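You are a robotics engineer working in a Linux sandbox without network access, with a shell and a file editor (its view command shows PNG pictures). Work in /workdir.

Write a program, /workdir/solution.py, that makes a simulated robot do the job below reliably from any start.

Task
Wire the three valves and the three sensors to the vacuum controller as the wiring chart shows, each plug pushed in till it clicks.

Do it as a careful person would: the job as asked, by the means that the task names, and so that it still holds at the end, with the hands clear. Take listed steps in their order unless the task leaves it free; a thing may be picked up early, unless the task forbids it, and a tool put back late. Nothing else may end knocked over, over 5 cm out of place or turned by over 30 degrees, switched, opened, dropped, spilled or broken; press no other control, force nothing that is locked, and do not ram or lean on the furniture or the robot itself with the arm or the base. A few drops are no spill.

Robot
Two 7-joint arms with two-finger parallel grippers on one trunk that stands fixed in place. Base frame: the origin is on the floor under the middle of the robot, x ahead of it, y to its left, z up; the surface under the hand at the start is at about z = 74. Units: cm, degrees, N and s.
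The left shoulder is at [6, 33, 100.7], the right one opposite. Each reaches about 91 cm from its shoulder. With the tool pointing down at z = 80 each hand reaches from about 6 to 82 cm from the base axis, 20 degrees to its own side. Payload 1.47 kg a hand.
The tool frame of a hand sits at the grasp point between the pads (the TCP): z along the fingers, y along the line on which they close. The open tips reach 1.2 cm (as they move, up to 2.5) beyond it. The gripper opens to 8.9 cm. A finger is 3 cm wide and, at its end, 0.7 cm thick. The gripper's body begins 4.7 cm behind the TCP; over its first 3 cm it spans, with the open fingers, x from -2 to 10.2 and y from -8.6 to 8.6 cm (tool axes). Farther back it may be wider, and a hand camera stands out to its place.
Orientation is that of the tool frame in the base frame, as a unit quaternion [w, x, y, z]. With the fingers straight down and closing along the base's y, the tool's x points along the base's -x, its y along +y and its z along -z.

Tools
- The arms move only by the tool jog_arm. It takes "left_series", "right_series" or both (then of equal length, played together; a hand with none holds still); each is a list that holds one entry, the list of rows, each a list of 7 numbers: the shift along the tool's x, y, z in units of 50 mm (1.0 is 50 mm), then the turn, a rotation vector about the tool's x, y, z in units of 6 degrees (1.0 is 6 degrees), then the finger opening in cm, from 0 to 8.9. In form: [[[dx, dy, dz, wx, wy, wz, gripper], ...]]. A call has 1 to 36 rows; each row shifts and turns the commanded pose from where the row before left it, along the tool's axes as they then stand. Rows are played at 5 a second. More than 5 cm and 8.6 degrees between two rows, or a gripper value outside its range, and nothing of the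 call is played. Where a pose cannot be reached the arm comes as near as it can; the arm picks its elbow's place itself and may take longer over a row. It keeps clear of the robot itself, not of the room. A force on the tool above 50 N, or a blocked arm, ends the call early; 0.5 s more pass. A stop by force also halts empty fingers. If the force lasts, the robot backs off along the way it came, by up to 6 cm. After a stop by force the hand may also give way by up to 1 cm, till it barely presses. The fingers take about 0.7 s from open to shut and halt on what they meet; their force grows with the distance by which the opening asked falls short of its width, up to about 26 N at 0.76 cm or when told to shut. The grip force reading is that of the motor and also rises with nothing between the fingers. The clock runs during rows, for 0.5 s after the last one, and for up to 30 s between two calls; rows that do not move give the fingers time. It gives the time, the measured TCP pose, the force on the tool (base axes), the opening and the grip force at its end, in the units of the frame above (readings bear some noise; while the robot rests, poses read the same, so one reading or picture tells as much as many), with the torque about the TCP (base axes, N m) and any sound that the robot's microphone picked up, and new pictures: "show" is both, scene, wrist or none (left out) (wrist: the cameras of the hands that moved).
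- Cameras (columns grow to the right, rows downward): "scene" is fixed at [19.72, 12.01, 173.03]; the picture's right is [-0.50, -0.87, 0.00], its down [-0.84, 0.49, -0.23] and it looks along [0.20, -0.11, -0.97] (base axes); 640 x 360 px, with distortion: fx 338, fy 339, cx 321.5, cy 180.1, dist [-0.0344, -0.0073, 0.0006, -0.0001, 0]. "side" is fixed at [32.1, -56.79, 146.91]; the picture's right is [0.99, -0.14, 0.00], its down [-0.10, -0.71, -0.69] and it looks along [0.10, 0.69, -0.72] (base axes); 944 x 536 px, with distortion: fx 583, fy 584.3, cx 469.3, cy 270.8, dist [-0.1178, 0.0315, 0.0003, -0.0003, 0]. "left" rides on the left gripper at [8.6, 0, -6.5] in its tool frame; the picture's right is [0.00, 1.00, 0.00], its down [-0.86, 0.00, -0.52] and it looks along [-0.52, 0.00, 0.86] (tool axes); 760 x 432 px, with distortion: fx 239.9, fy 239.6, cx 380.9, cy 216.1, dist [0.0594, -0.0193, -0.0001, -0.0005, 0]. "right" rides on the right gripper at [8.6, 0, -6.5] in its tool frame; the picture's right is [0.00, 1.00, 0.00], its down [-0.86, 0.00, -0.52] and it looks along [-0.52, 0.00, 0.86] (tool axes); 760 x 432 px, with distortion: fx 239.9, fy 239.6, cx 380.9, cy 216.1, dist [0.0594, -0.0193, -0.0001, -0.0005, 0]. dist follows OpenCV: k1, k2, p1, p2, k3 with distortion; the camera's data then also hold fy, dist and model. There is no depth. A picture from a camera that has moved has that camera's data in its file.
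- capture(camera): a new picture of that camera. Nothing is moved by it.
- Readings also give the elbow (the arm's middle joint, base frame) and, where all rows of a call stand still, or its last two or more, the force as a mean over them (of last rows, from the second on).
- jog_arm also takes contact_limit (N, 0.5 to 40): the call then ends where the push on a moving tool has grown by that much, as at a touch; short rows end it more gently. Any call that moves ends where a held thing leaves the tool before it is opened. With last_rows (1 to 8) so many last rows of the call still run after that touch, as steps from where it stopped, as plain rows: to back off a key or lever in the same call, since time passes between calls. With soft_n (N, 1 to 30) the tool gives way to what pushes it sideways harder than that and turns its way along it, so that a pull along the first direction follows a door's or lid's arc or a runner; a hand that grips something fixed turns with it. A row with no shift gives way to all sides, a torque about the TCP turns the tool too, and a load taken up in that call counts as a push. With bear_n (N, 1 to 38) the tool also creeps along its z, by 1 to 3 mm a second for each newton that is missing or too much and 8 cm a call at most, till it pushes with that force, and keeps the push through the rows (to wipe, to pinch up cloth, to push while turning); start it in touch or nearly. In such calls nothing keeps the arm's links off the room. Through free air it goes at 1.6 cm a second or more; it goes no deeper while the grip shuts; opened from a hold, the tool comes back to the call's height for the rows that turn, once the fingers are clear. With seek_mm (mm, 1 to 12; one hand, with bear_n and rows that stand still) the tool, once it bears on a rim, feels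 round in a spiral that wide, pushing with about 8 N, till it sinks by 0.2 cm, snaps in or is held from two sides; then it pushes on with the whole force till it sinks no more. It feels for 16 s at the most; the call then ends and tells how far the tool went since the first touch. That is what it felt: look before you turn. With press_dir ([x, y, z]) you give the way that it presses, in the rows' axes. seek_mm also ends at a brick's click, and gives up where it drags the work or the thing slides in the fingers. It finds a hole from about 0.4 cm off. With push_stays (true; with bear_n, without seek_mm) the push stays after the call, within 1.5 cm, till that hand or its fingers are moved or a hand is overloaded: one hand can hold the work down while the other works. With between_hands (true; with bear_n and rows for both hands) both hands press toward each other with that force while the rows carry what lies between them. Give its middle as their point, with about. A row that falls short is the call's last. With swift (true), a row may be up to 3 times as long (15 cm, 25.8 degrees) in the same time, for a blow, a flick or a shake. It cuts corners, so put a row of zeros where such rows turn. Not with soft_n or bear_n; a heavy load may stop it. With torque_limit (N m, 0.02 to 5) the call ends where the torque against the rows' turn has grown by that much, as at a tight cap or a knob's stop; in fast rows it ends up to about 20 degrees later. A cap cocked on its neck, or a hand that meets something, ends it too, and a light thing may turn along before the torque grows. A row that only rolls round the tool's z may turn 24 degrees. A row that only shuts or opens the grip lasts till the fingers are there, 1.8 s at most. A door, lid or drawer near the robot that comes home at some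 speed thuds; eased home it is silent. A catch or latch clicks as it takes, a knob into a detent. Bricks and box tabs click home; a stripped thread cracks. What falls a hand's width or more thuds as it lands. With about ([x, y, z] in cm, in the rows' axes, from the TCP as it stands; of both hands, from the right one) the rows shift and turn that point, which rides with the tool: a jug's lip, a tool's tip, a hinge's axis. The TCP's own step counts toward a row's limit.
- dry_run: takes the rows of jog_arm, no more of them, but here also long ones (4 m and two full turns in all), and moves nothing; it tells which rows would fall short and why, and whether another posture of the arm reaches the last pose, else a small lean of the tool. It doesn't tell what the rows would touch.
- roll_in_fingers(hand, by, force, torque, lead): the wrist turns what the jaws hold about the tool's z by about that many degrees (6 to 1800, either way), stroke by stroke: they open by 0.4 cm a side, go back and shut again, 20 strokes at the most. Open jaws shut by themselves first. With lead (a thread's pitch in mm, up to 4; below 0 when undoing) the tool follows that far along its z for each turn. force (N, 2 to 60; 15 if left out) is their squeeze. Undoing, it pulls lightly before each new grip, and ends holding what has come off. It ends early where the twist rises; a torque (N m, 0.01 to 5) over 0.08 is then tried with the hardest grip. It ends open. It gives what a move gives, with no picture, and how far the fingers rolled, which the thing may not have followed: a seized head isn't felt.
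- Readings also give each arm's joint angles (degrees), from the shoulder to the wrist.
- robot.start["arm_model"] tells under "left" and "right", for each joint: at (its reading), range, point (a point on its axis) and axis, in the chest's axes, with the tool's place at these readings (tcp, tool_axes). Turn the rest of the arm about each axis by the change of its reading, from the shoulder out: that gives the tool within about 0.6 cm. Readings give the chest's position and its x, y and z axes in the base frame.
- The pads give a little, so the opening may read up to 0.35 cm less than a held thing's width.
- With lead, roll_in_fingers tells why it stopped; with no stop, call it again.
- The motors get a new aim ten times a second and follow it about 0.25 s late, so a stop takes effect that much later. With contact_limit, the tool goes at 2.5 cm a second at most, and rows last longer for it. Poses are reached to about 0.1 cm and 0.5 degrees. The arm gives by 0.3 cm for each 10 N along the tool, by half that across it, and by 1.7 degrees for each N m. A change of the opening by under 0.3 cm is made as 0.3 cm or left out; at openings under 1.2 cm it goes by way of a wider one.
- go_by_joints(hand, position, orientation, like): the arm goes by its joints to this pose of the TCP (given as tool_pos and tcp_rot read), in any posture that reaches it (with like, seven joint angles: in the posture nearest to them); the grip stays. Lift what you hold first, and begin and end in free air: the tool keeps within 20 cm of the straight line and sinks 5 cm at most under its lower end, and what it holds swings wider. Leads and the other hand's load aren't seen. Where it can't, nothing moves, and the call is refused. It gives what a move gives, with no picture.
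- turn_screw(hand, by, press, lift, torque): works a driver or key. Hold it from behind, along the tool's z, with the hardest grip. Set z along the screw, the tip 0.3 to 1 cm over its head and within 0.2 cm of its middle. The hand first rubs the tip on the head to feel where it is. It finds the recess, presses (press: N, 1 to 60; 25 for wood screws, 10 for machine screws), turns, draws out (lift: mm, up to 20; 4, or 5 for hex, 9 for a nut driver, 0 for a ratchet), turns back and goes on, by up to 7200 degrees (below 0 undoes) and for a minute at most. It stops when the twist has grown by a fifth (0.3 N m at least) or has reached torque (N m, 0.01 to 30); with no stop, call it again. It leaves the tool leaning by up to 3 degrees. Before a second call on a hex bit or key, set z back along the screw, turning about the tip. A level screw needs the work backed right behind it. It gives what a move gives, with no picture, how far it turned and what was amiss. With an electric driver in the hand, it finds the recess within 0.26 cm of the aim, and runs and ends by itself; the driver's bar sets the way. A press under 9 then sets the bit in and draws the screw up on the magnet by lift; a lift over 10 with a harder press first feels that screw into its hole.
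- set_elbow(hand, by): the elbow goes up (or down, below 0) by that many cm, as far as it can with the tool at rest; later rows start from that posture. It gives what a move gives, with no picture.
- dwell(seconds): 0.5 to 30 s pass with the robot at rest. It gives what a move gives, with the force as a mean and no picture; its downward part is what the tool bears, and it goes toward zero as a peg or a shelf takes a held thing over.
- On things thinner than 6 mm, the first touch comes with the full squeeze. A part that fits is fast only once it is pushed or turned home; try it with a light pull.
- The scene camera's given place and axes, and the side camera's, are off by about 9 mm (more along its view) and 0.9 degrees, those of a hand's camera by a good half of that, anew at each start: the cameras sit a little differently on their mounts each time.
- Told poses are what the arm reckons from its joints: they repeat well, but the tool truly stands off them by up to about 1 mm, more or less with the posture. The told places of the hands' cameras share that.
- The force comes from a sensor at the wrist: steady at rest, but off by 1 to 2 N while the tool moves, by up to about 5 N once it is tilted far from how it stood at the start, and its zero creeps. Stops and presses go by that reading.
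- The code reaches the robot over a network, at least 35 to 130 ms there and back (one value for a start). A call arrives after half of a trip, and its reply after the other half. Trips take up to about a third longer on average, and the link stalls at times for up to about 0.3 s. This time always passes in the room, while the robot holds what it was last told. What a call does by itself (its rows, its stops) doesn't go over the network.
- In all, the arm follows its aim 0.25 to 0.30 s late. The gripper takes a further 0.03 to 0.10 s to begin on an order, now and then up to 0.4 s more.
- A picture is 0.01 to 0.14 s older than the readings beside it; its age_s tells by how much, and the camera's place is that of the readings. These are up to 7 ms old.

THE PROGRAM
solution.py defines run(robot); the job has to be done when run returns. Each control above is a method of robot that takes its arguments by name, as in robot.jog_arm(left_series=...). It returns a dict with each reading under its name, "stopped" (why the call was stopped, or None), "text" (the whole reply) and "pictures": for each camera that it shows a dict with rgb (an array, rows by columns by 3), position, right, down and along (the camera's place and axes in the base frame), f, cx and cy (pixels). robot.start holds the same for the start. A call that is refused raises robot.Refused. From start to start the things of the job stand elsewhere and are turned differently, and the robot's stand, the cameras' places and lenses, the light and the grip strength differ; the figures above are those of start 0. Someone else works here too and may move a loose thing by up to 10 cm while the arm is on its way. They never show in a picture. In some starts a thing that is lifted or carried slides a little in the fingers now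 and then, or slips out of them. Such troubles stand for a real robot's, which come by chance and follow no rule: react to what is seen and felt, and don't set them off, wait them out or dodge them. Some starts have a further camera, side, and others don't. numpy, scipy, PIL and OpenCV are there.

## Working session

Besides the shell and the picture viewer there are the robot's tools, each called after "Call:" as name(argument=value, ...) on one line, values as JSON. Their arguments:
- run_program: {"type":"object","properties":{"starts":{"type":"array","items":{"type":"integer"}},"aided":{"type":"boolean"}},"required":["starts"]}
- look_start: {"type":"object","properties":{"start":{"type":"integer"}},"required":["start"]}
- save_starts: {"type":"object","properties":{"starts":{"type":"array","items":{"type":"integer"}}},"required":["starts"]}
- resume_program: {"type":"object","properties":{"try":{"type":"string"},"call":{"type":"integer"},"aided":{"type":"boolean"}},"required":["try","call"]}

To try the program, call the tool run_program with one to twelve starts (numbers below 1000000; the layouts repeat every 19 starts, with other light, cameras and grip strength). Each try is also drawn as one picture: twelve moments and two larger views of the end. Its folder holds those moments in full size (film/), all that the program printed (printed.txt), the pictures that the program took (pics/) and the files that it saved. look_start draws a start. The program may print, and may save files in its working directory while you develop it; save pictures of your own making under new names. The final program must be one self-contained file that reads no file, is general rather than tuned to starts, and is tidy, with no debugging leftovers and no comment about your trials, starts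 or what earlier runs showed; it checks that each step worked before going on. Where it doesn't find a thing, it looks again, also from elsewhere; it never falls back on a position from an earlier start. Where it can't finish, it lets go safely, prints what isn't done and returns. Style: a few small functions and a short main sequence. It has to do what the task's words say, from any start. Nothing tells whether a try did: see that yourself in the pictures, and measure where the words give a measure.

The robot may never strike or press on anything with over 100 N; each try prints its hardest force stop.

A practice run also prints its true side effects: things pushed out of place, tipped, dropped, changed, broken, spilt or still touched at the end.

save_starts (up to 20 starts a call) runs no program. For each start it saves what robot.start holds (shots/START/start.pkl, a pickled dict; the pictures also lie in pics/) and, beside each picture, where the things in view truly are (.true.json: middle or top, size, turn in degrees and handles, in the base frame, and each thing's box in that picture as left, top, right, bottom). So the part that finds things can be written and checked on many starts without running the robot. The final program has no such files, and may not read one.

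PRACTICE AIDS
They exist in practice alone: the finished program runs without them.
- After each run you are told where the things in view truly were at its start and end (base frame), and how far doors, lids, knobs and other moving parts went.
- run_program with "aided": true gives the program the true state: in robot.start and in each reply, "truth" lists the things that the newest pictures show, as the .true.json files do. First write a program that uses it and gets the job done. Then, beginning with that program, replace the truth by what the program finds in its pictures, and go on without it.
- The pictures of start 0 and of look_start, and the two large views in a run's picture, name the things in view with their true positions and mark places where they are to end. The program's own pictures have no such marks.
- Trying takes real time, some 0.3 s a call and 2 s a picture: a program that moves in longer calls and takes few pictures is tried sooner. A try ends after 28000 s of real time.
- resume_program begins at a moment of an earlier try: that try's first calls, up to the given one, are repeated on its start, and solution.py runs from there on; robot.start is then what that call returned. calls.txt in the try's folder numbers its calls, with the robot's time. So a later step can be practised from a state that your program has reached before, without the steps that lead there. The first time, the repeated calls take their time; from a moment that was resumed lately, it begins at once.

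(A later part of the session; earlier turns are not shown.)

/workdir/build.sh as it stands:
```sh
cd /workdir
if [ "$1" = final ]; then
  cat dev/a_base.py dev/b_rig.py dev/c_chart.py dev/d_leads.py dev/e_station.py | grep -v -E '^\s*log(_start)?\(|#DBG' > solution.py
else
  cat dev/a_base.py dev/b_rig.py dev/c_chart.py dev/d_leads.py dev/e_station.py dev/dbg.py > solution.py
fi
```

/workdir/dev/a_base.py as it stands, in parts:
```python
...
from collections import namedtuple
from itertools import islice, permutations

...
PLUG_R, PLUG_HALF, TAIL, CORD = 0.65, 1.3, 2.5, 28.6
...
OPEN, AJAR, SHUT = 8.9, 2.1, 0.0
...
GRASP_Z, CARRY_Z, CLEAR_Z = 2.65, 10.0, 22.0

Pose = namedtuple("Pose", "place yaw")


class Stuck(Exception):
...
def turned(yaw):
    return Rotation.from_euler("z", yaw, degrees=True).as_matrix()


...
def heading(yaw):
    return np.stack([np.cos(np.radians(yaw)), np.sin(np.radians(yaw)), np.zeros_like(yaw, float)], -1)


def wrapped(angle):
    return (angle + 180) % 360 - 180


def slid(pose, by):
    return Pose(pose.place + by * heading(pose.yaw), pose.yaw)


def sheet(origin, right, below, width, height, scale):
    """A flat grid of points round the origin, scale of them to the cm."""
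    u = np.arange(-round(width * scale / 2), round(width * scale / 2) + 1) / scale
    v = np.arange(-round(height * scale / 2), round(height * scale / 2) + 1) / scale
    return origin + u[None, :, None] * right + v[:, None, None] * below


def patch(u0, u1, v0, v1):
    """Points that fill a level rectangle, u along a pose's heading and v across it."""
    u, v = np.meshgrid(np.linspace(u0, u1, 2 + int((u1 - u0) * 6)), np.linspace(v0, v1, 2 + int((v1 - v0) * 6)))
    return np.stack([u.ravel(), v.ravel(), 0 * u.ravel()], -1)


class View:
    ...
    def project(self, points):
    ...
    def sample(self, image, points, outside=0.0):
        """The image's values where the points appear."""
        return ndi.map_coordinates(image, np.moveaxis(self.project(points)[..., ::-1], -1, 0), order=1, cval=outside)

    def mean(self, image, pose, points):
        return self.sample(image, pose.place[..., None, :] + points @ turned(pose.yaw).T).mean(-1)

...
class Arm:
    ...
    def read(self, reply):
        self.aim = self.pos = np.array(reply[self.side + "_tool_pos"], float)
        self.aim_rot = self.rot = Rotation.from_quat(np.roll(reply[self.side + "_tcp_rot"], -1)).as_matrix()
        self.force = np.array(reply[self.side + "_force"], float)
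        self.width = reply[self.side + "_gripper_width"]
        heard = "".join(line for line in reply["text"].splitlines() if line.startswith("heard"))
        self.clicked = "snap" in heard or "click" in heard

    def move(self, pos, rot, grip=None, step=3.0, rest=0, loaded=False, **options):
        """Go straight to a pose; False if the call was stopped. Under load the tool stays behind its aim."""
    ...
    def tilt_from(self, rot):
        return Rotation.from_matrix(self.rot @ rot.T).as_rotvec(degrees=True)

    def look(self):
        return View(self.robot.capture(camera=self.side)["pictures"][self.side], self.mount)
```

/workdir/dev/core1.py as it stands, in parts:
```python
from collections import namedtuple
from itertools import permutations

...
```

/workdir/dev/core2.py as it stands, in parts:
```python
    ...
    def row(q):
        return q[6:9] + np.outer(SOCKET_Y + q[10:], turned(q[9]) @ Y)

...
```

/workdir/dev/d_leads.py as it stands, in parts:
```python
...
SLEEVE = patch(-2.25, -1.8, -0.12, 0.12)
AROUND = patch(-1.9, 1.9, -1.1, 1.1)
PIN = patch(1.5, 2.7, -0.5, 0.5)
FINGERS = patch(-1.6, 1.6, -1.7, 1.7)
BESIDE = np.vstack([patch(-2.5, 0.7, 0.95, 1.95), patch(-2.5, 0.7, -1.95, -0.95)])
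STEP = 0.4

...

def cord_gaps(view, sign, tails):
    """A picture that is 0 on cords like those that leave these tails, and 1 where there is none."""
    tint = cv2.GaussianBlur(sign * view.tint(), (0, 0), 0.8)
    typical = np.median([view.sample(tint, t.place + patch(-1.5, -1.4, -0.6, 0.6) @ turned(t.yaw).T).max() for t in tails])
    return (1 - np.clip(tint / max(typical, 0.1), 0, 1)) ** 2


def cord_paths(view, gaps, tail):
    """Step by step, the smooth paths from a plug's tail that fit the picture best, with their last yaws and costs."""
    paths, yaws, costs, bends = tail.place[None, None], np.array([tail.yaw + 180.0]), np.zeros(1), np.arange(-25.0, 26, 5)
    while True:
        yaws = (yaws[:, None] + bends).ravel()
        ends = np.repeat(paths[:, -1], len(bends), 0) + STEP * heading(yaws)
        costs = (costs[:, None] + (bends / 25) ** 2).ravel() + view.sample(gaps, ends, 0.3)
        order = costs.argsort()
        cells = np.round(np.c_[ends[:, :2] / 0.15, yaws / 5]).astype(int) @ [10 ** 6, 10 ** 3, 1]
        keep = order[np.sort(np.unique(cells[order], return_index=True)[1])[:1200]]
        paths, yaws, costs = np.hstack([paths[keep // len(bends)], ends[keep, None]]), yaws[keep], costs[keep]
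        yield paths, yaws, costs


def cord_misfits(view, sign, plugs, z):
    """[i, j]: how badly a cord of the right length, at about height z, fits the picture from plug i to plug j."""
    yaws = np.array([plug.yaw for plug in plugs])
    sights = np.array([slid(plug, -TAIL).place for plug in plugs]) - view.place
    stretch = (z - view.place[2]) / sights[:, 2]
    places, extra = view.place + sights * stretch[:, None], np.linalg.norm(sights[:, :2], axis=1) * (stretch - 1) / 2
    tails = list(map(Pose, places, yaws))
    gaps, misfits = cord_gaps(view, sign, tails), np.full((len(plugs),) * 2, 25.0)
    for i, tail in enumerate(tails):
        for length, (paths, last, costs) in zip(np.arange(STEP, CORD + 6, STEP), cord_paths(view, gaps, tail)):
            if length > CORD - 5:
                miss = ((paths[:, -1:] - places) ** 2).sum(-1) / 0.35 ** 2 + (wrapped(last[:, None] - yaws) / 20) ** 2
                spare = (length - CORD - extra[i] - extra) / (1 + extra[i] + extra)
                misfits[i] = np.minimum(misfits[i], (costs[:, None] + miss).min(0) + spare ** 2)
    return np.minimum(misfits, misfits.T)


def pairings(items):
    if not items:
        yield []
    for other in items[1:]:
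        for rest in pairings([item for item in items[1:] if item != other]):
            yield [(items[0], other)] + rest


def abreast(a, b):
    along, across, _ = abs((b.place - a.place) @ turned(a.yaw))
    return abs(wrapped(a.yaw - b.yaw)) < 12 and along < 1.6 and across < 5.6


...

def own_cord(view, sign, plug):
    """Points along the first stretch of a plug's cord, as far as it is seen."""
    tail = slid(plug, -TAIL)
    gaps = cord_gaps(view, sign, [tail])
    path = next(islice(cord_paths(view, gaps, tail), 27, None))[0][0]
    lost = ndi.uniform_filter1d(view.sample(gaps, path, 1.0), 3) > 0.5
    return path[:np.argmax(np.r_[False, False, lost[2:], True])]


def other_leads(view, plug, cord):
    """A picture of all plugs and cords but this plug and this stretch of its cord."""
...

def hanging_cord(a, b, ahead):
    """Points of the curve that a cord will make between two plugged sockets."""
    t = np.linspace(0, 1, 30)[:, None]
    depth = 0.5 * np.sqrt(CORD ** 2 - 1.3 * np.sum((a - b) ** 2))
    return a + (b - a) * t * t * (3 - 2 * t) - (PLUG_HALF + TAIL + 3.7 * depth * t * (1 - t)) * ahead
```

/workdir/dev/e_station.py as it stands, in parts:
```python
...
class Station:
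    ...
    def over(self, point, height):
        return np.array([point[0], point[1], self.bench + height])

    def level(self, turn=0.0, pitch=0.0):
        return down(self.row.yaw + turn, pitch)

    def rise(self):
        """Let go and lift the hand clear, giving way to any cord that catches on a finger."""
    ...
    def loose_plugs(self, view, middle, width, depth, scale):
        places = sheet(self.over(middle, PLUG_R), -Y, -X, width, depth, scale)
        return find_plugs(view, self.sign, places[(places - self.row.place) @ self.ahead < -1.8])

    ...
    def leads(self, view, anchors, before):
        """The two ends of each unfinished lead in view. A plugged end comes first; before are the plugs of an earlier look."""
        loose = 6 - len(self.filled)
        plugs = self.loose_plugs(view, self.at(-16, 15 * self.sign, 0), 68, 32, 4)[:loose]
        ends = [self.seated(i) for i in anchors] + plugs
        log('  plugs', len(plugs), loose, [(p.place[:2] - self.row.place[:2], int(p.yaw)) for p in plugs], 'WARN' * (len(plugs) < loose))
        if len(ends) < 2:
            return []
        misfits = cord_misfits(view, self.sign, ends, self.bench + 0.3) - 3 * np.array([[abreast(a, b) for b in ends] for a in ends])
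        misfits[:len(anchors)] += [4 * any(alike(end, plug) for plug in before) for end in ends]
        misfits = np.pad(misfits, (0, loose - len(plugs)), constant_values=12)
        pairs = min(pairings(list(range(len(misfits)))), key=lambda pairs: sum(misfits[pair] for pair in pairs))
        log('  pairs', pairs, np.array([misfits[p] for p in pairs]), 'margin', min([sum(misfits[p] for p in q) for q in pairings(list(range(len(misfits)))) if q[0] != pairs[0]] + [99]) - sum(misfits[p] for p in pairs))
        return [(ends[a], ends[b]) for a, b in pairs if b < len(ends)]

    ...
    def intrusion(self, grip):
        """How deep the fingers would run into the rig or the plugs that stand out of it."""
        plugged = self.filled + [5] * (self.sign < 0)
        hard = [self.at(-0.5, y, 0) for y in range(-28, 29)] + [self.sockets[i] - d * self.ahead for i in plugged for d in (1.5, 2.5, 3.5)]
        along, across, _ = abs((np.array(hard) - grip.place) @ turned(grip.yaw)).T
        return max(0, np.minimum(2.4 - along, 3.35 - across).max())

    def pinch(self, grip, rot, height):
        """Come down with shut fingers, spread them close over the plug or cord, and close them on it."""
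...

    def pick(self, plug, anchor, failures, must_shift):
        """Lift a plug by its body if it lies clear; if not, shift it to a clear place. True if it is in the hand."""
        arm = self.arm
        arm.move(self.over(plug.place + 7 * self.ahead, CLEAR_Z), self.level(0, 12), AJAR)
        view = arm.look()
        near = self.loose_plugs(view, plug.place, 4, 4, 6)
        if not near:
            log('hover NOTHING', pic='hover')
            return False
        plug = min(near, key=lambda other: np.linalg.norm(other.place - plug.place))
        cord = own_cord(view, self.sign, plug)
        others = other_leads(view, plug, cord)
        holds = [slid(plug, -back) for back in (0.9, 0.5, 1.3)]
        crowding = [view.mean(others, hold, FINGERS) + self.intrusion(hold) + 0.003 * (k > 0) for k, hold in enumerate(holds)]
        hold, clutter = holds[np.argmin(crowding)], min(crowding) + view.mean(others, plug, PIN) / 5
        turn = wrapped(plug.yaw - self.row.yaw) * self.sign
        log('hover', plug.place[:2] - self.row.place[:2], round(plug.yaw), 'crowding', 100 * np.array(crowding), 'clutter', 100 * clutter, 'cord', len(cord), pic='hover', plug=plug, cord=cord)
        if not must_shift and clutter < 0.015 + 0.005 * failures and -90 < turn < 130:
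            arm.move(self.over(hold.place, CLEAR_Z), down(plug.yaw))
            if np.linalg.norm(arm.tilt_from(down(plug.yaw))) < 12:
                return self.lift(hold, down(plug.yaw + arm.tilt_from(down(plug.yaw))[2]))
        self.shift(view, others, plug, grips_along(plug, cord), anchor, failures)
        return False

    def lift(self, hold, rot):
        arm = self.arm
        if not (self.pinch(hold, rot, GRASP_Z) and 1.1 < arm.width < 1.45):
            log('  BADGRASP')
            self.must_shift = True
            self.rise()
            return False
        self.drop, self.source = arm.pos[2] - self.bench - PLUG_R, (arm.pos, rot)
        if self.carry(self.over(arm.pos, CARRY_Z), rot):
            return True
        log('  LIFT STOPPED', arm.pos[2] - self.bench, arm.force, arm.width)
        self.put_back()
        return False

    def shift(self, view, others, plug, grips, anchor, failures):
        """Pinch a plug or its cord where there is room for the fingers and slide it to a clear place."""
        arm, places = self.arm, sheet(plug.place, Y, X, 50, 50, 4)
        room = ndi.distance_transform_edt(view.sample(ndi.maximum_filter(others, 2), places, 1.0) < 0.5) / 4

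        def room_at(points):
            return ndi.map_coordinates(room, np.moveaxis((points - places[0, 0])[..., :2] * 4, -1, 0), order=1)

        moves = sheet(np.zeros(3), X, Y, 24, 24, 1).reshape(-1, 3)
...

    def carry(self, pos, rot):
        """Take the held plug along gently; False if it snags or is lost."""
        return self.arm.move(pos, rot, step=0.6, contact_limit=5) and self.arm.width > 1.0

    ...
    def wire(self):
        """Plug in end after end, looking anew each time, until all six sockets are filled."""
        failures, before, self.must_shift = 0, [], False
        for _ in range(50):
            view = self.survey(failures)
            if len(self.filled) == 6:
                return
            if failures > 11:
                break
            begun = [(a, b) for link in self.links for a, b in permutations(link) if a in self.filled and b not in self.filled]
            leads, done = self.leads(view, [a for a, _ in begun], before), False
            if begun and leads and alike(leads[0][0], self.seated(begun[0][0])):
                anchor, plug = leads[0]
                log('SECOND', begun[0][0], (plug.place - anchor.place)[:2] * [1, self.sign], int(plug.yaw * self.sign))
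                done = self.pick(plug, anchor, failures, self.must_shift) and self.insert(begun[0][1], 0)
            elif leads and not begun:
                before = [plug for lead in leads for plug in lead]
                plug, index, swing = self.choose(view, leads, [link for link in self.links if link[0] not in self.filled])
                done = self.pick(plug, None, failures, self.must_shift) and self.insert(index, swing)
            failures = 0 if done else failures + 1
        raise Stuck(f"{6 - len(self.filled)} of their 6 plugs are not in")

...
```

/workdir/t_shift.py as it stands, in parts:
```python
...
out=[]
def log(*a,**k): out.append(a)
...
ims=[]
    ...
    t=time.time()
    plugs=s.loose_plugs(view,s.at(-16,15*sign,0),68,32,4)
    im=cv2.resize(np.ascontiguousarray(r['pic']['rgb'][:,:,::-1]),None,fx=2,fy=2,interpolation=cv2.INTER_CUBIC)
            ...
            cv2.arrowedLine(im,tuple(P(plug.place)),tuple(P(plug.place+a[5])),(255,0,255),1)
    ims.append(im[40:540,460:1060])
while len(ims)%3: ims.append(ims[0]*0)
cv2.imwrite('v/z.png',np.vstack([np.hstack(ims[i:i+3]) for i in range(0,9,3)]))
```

View /workdir/v/z.png

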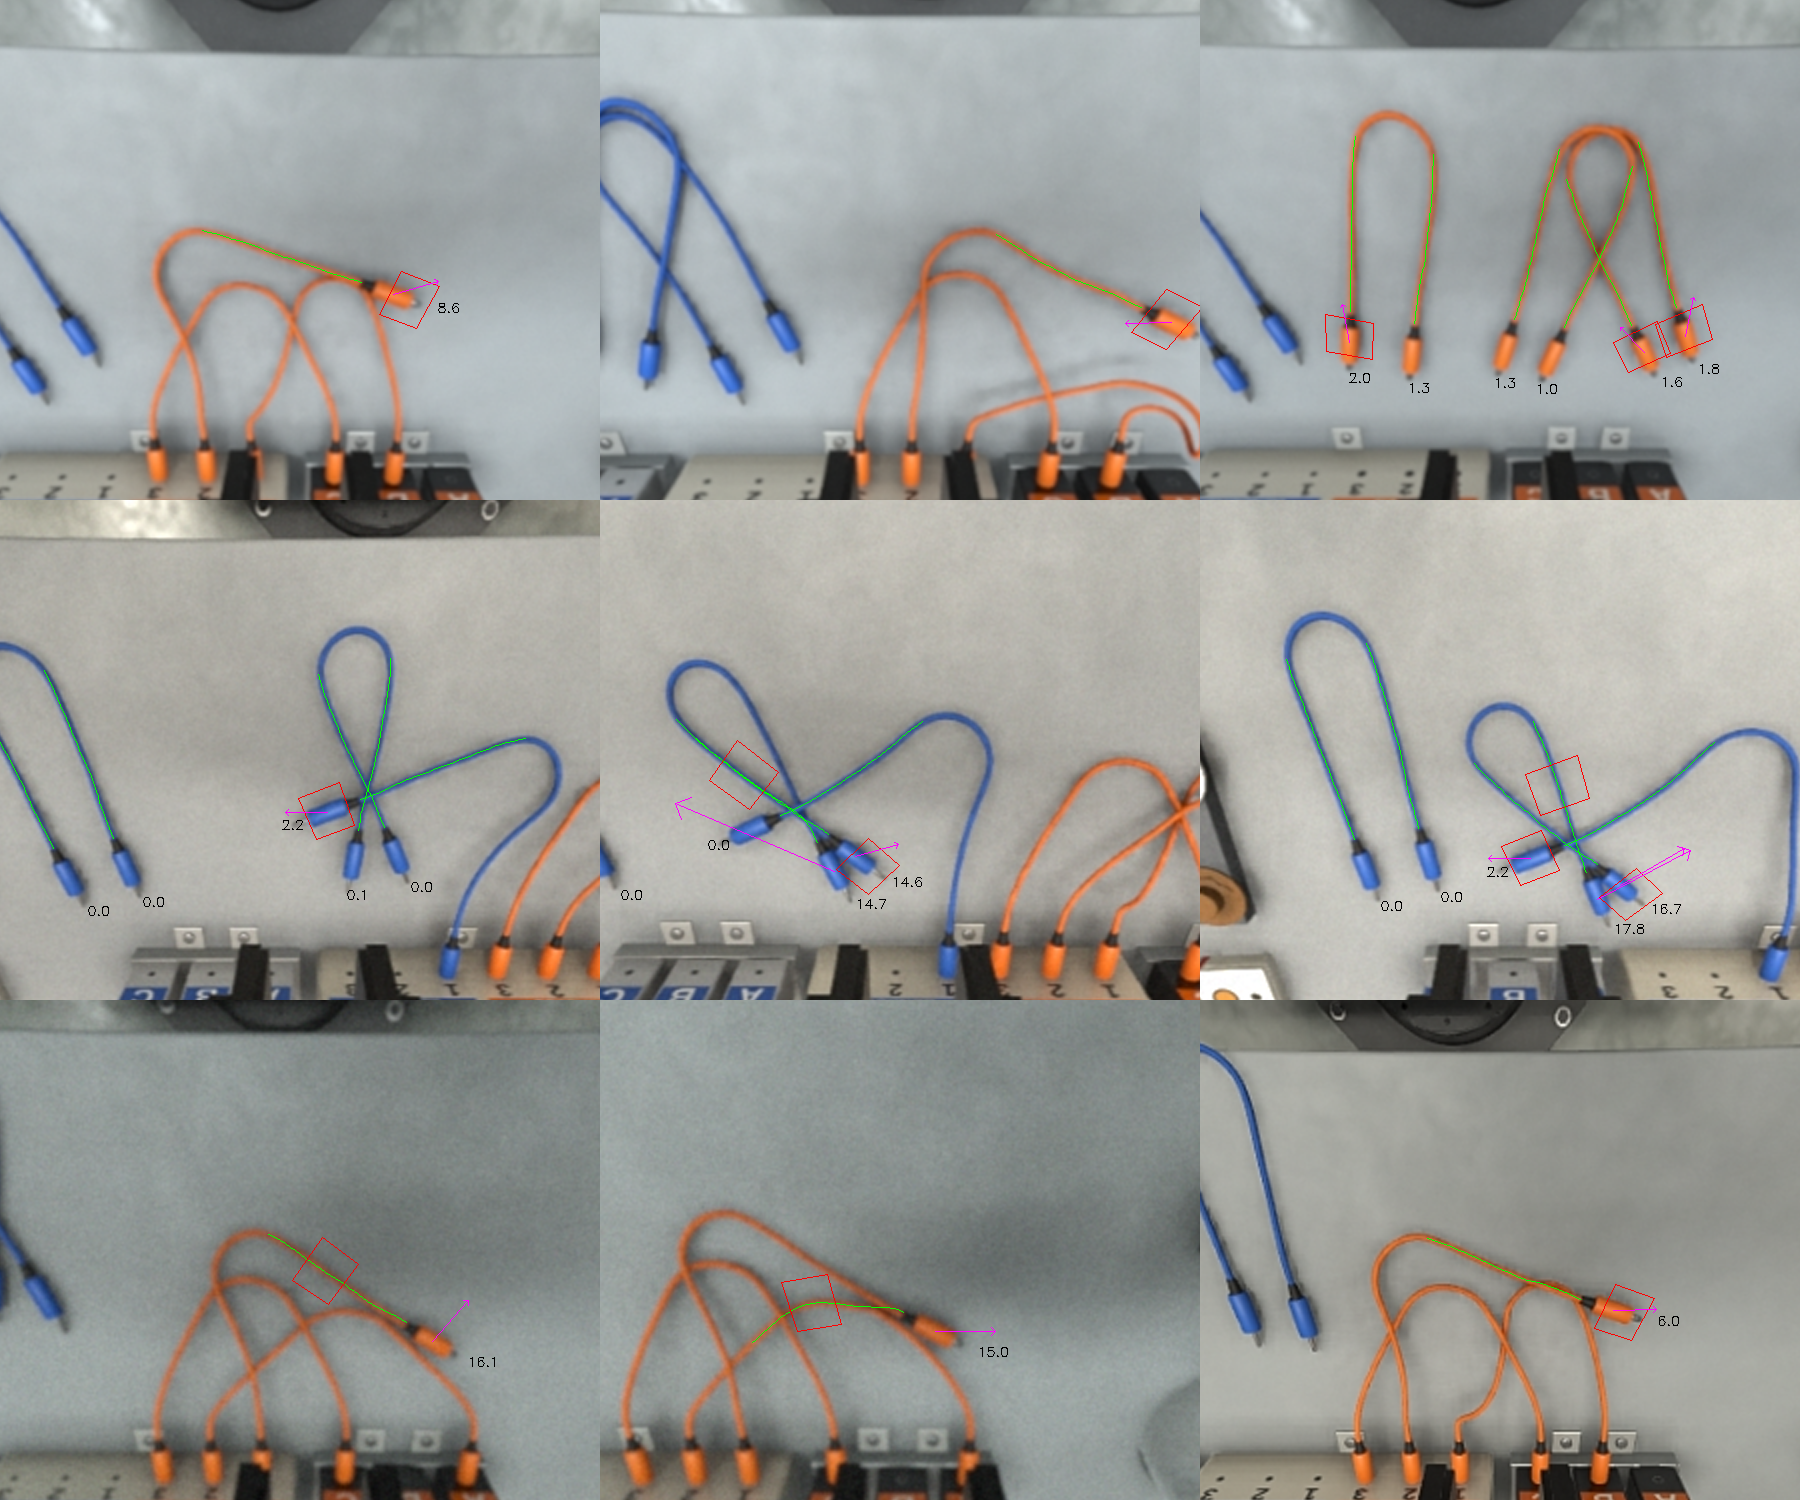

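```bash
cd /workdir && python3 - <<'E'
import re
def sub(f,a,b,n=1):
    s=open(f).read(); assert s.count(a)>=1,(f,a); open(f,'w').write(s.replace(a,b) if n==0 else s.replace(a,b,n))
def between(f,a,b,new):
    s=open(f).read(); i=s.index(a); j=s.index(b,i); open(f,'w').write(s[:i]+new+s[j:])
A,D,E='dev/a_base.py','dev/d_leads.py','dev/e_station.py'
sub(A,'from itertools import islice, permutations','from itertools import permutations')
sub(A,'Pose = namedtuple("Pose", "place yaw")\n','Pose = namedtuple("Pose", "place yaw")\nPlug = namedtuple("Plug", "place yaw cord")\n')
sub(D,'PIN = patch(1.5, 2.7, -0.5, 0.5)','PIN = np.vstack([patch(1.8, 2.8, 0.45, 0.8), patch(1.8, 2.8, -0.8, -0.45)])')
between(D,'def cord_gaps','def pairings','''def cord_paths(view, gaps, tail):
    """Step by step, the smooth paths from a plug's tail that cross the fewest gaps, with their last yaws and costs."""
    paths, yaws, costs, bends = tail.place[None, None], np.array([tail.yaw + 180.0]), np.zeros(1), np.arange(-25.0, 26, 5)
    while True:
        yaws = (yaws[:, None] + bends).ravel()
        ends = np.repeat(paths[:, -1], len(bends), 0) + STEP * heading(yaws)
        costs = (costs[:, None] + (bends / 25) ** 2).ravel() + view.sample(gaps, ends, 0.3)
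        order = costs.argsort()
        cells = np.round(np.c_[ends[:, :2] / 0.15, yaws / 5]).astype(int) @ [10 ** 6, 10 ** 3, 1]
        keep = order[np.sort(np.unique(cells[order], return_index=True)[1])[:1200]]
        paths, yaws, costs = np.hstack([paths[keep // len(bends)], ends[keep, None]]), yaws[keep], costs[keep]
        yield paths, yaws, costs


def trace_cords(view, sign, plugs, z):
    """For each plug i and j: how badly a cord of the right length fits the picture between them, and its points at height z."""
    yaws = np.array([plug.yaw for plug in plugs])
    sights = np.array([slid(plug, -TAIL).place for plug in plugs]) - view.place
    stretch = (z - view.place[2]) / sights[:, 2]
    tails, extra = view.place + sights * stretch[:, None], np.linalg.norm(sights[:, :2], axis=1) * (stretch - 1) / 2
    tint = cv2.GaussianBlur(sign * view.tint(), (0, 0), 0.8)
    typical = np.median([view.sample(tint, tail + STUB @ turned(yaw).T).max() for tail, yaw in zip(tails, yaws)])
    gaps = (1 - np.clip(tint / max(typical, 0.1), 0, 1)) ** 2
    misfits, cords = np.full((len(plugs),) * 2, np.inf), {}
    for i, tail in enumerate(map(Pose, tails, yaws)):
        for length, (paths, last, costs) in zip(np.arange(STEP, CORD + 6, STEP), cord_paths(view, gaps, tail)):
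            if length < CORD - 5:
                continue
            total = costs[:, None] + ((paths[:, -1:] - tails) ** 2).sum(-1) / 0.35 ** 2 + (wrapped(last[:, None] - yaws) / 20) ** 2
            total += ((length - CORD - extra[i] - extra) / (1 + extra[i] + extra)) ** 2
            for j in np.nonzero(total.min(0) < misfits[i])[0]:
                misfits[i, j] = misfits[j, i] = total[:, j].min()
                cords[i, j] = paths[total[:, j].argmin()]
                cords[j, i] = cords[i, j][::-1]
    return np.minimum(misfits, 25), cords


''')
sub(D,'AROUND =','STUB = patch(-1.5, -1.4, -0.6, 0.6)\nAROUND =')
between(D,'def own_cord','def hanging_cord','''def other_leads(view, plug):
    """A picture of all plugs and cords but this plug and the near stretch of its cord."""
    others = np.clip((abs(view.tint()) - 0.12) / 0.2, 0, 1)
    body = plug.place + np.array([[-1.65, -0.8, 0], [1.6, -0.8, 0], [1.6, 0.8, 0], [-1.65, 0.8, 0]]) @ turned(plug.yaw).T
    stub = [slid(plug, -TAIL + by).place for by in (0.2, -0.4)]
    width = round(0.8 * view.picture["f"] / np.linalg.norm(view.place - plug.place))
    cv2.fillConvexPoly(others, np.int32(16 * view.project(body)), 0, shift=4)
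    return cv2.polylines(others, [np.int32(16 * view.project(line)) for line in (stub, plug.cord[:NEAR])], False, 0, width, shift=4)


def grips_along(view, plug):
    """Poses at which the fingers could pinch a plug, or its cord where this view shows it."""
    cord = plug.cord[:NEAR]
    ways, shown = cord[:-4] - cord[4:], view.sample(abs(view.tint()), cord) > 0.15
    on_cord = [Pose(cord[k + 2], np.degrees(np.arctan2(way[1], way[0]))) for k, way in enumerate(ways[:-2]) if shown[k:k + 5].all()]
    return [slid(plug, by) for by in np.arange(1.2, -3.0, -STEP)] + on_cord


''')
sub(D,'STEP = 0.4','STEP, NEAR = 0.4, 32')
sub(E,'''        misfits = cord_misfits(view, self.sign, ends, self.bench + 0.3) - 3 * np.array([[abreast(a, b) for b in ends] for a in ends])
''','''        misfits, cords = trace_cords(view, self.sign, ends, self.bench + 0.3)
        misfits -= 3 * np.array([[abreast(a, b) for b in ends] for a in ends])
''')
sub(E,'return [(ends[a], ends[b]) for a, b in pairs if b < len(ends)]','return [(Plug(*ends[a], cords[a, b]), Plug(*ends[b], cords[b, a])) for a, b in pairs if b < len(ends)]')
between(E,'    def pick(','    def lift(','''    def turn_to(self, grip, turn):
        """Turn the hand over a grip, counted toward the hand's own side; the turn reached, or None if it falls far short."""
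        if -90 < turn < 150:
            self.arm.move(self.over(grip.place, CLEAR_Z), self.level(turn * self.sign))
            short = self.arm.tilt_from(self.level(turn * self.sign))
            log('  turn', turn, short, level=1 if abs(short[2]) > 2 else 2)
            if np.linalg.norm(short) < 12:
                return turn + short[2] * self.sign

    def turn_of(self, pose):
        return wrapped(pose.yaw - self.row.yaw) * self.sign

    def pick(self, plug, anchor, failures):
        """Lift a plug by its body if it lies clear; if not, shift it to a clear place. True if it is in the hand."""
        self.arm.move(self.over(plug.place + 7 * self.ahead, CLEAR_Z), self.level(0, 12), AJAR)
        view = self.arm.look()
        near = self.loose_plugs(view, plug.place, 4, 4, 6)
        if not near:
            log('hover NOTHING', pic='hover')
            return False
        plug = Plug(*min(near, key=lambda other: np.linalg.norm(other.place - plug.place)), plug.cord)
        others = other_leads(view, plug)
        holds = [slid(plug, -back) for back in (0.9, 0.5, 1.3)]
        crowding = [view.mean(others, hold, FINGERS) + self.intrusion(hold) + 0.003 * (k > 0) for k, hold in enumerate(holds)]
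        hold, clutter = holds[np.argmin(crowding)], min(crowding) + view.mean(others, plug, PIN) / 5
        log('hover', plug.place[:2] - self.row.place[:2], round(plug.yaw), 'crowding', 100 * np.array(crowding), 'clutter', 100 * clutter, pic='hover', plug=plug)
        turn = None if self.must_shift or clutter > 0.015 + 0.005 * failures else self.turn_to(hold, self.turn_of(plug))
        if turn is not None:
            return self.lift(hold, self.level(turn * self.sign))
        self.slide(plug, *self.plan_shift(view, others, plug, anchor, failures))
        return False

''')
between(E,'    def shift(','    def carry(','''    def plan_shift(self, view, others, plug, anchor, failures):
        """Where there is room to pinch a plug or its cord, at what height, and the move that takes the plug to a clear place."""
        grips, places = grips_along(view, plug), sheet(plug.place, Y, X, 56, 56, 4)
        room = ndi.distance_transform_edt(view.sample(ndi.maximum_filter(others, 2), places, 1.0) < 0.5) / 4

        def lack(points, needed):
            return np.maximum(needed - ndi.map_coordinates(room, np.moveaxis((points - places[0, 0])[..., :2] * 4, -1, 0), order=1), 0)

        moves = sheet(np.zeros(3), X, Y, 24, 24, 1).reshape(-1, 3)
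        ahead, left, _ = ((plug.place + moves - self.row.place) @ turned(self.row.yaw)).T
        length = np.linalg.norm(moves, axis=1)
        span = np.linalg.norm(slid(plug, -TAIL).place + moves - slid(anchor, -TAIL).place, axis=1) if anchor else 0
        excess = ahead + 8, -20 - ahead, abs(left) - 29, -left * self.sign, span - 21, 3 - length
        goal_costs = 0.02 * length + 0.5 * lack(slid(plug, -0.3).place + moves, 4) + sum(np.maximum(by, 0) for by in excess)
        clutter = [view.mean(others, grip, FINGERS) for grip in grips]
        costs = [goal_costs + 0.4 * lack(grip.place + np.linspace(0.2, 1, 12)[:, None, None] * moves, 2.2).max(0)
                 + 15 * crowding + 3 * self.intrusion(grip) + 0.04 * np.linalg.norm(grip.place - slid(plug, -0.5).place)
                 + 0.1 * failures * self.chance.random() for grip, crowding in zip(grips, clutter)]
        g, m = np.unravel_index(np.argmin(costs), np.shape(costs))
        on_body = np.linalg.norm(grips[g].place - plug.place) < 2.2
        log('  SHIFT grip', g, 'of', len(grips), 'move', moves[m][:2], 'cost', costs[g][m], goal_costs[m], 'clutter', 100 * clutter[g], self.intrusion(grips[g]))
        return grips[g], GRASP_Z + 0.3 * (on_body and clutter[g] > 0.01), moves[m]

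    def slide(self, plug, grip, height, move):
        """Slide a plug over the bench by a grip on it or its cord, and turn it toward the sockets if it points far off."""
        arm, askew = self.arm, self.turn_of(plug)
        turn = self.turn_to(grip, self.turn_of(grip))
        if turn is None:
            turn = self.turn_to(grip, wrapped(self.turn_of(grip) + 180))
        if turn is not None and self.pinch(grip, self.level(turn * self.sign), height):
            if not -35 < askew < 110:
                turn = np.clip(turn - np.clip(askew, -70, 70), -35, 170)
            start = self.over(arm.pos, GRASP_Z + 0.6)
            arm.move(start, arm.rot, step=0.3, contact_limit=4)
            arm.move(start + move, self.level(turn * self.sign), step=0.35, contact_limit=3.5)
            log('  shifted', arm.pos - start, turn, arm.width, arm.force)
        self.must_shift = False
        self.rise()

''')
sub(E,'failures, self.must_shift)','failures)',0)
E
sh build.sh && python3 - <<'E'
s=open('/workdir/t_shift.py').read()
i=s.index("    plugs=s.loose_plugs"); j=s.index("    ims.append")
s=s[:i]+'''    links=[(0,4),(1,3),(2,5)] if sign>0 else [(7,9),(6,10),(8,11)]
    if num in (16,18) and 'start8' in run: s.filled=[1,2,3,4,5]
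    if 'start11' in run: s.filled=[6]
    if 'start4' in run: s.filled=[0,2,3,4,5]
    if 'start16' in run: s.filled=[1,2,3,4,5]
    anchors=[a for l in links for a,b in permutations(l) if a in s.filled and b not in s.filled]
    out.clear(); L=s.leads(view,anchors,[]); print(run,r['name'],anchors,[o[1:] for o in out if 'pairs' in o[0]],round(time.time()-t,1))
    im=cv2.resize(np.ascontiguousarray(r['pic']['rgb'][:,:,::-1]),None,fx=2,fy=2,interpolation=cv2.INTER_CUBIC)
    P=lambda p:np.int32(view.project(p)*2+.5)
    for plug in [p for l in L for p in l if p.place[2]<76]:
        others=other_leads(view,plug)
        c=min(view.mean(others,slid(plug,-b),FINGERS)+s.intrusion(slid(plug,-b)) for b in (.9,.5,1.3))+view.mean(others,plug,PIN)/5
        cv2.polylines(im,[P(plug.cord[:NEAR])],False,(0,255,0),1)
        cv2.putText(im,'%.1f'%(100*c),tuple(P(slid(plug,3.5).place)),0,.45,(0,0,0),1)
        if c>0.015:
            g,h,m=s.plan_shift(view,others,plug,L[0][0] if anchors and plug is L[0][1] else None,0)
            cv2.polylines(im,[P(g.place+np.array([[-1.5,-1.7,0],[1.5,-1.7,0],[1.5,1.7,0],[-1.5,1.7,0]])@turned(g.yaw).T)],True,(0,0,255),1)
            cv2.arrowedLine(im,tuple(P(plug.place)),tuple(P(plug.place+m)),(255,0,255),1)
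'''+s[j:]
s=s.replace("ims[i:i+3]) for i in range(0,9,3)]))","ims[i:i+3]) for i in range(0,9,3)])[::1,::1])").replace("im[40:540,460:1060]","im[100:520,460:1060]")
open('/workdir/t_shift.py','w').write(s)
E
python3 t_shift.py 2>&1 | sed 's/np.float64//g' | cut -c1-200
```

```text
012_start8 016_survey [4] [([(0, 1)], array([4.34]), 'margin', (94.66019225660082))] 0.8
012_start8 018_survey [4] [([(0, 1)], array([2.11]), 'margin', (96.89414291977081))] 0.9
012_start8 001_survey [] [([(0, 1), (2, 5), (3, 4)], array([-0.16, -0.04,  0.07]), 'margin', (50.09350918023253))] 2.5
012_start11 023_survey [6] [([(0, 5), (1, 3), (2, 4)], array([ 2.47, -0.13,  3.8 ]), 'margin', (5.956928749191986))] 2.2
012_start11 025_survey [6] [([(0, 3), (1, 2), (4, 5)], array([4.16, 0.5 , 5.45]), 'margin', (6.412224104647047))] 2.1
012_start11 027_survey [6] [([(0, 2), (1, 3), (4, 5)], array([2.4 , 0.94, 5.13]), 'margin', (6.886135746592334))] 1.8
012_start4 017_survey [3] [([(0, 1)], array([4.08]), 'margin', (94.92429257772538))] 0.7
012_start4 021_survey [3] [([(0, 1)], array([5.03]), 'margin', (93.97262733982409))] 0.7
012_start16 016_survey [4] [([(0, 1)], array([4.4]), 'margin', (94.59986373375146))] 0.8
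012_start6 016_survey [3] [([(0, 1)], array([3.05]), 'margin', (95.95320697425043))] 0.7
```

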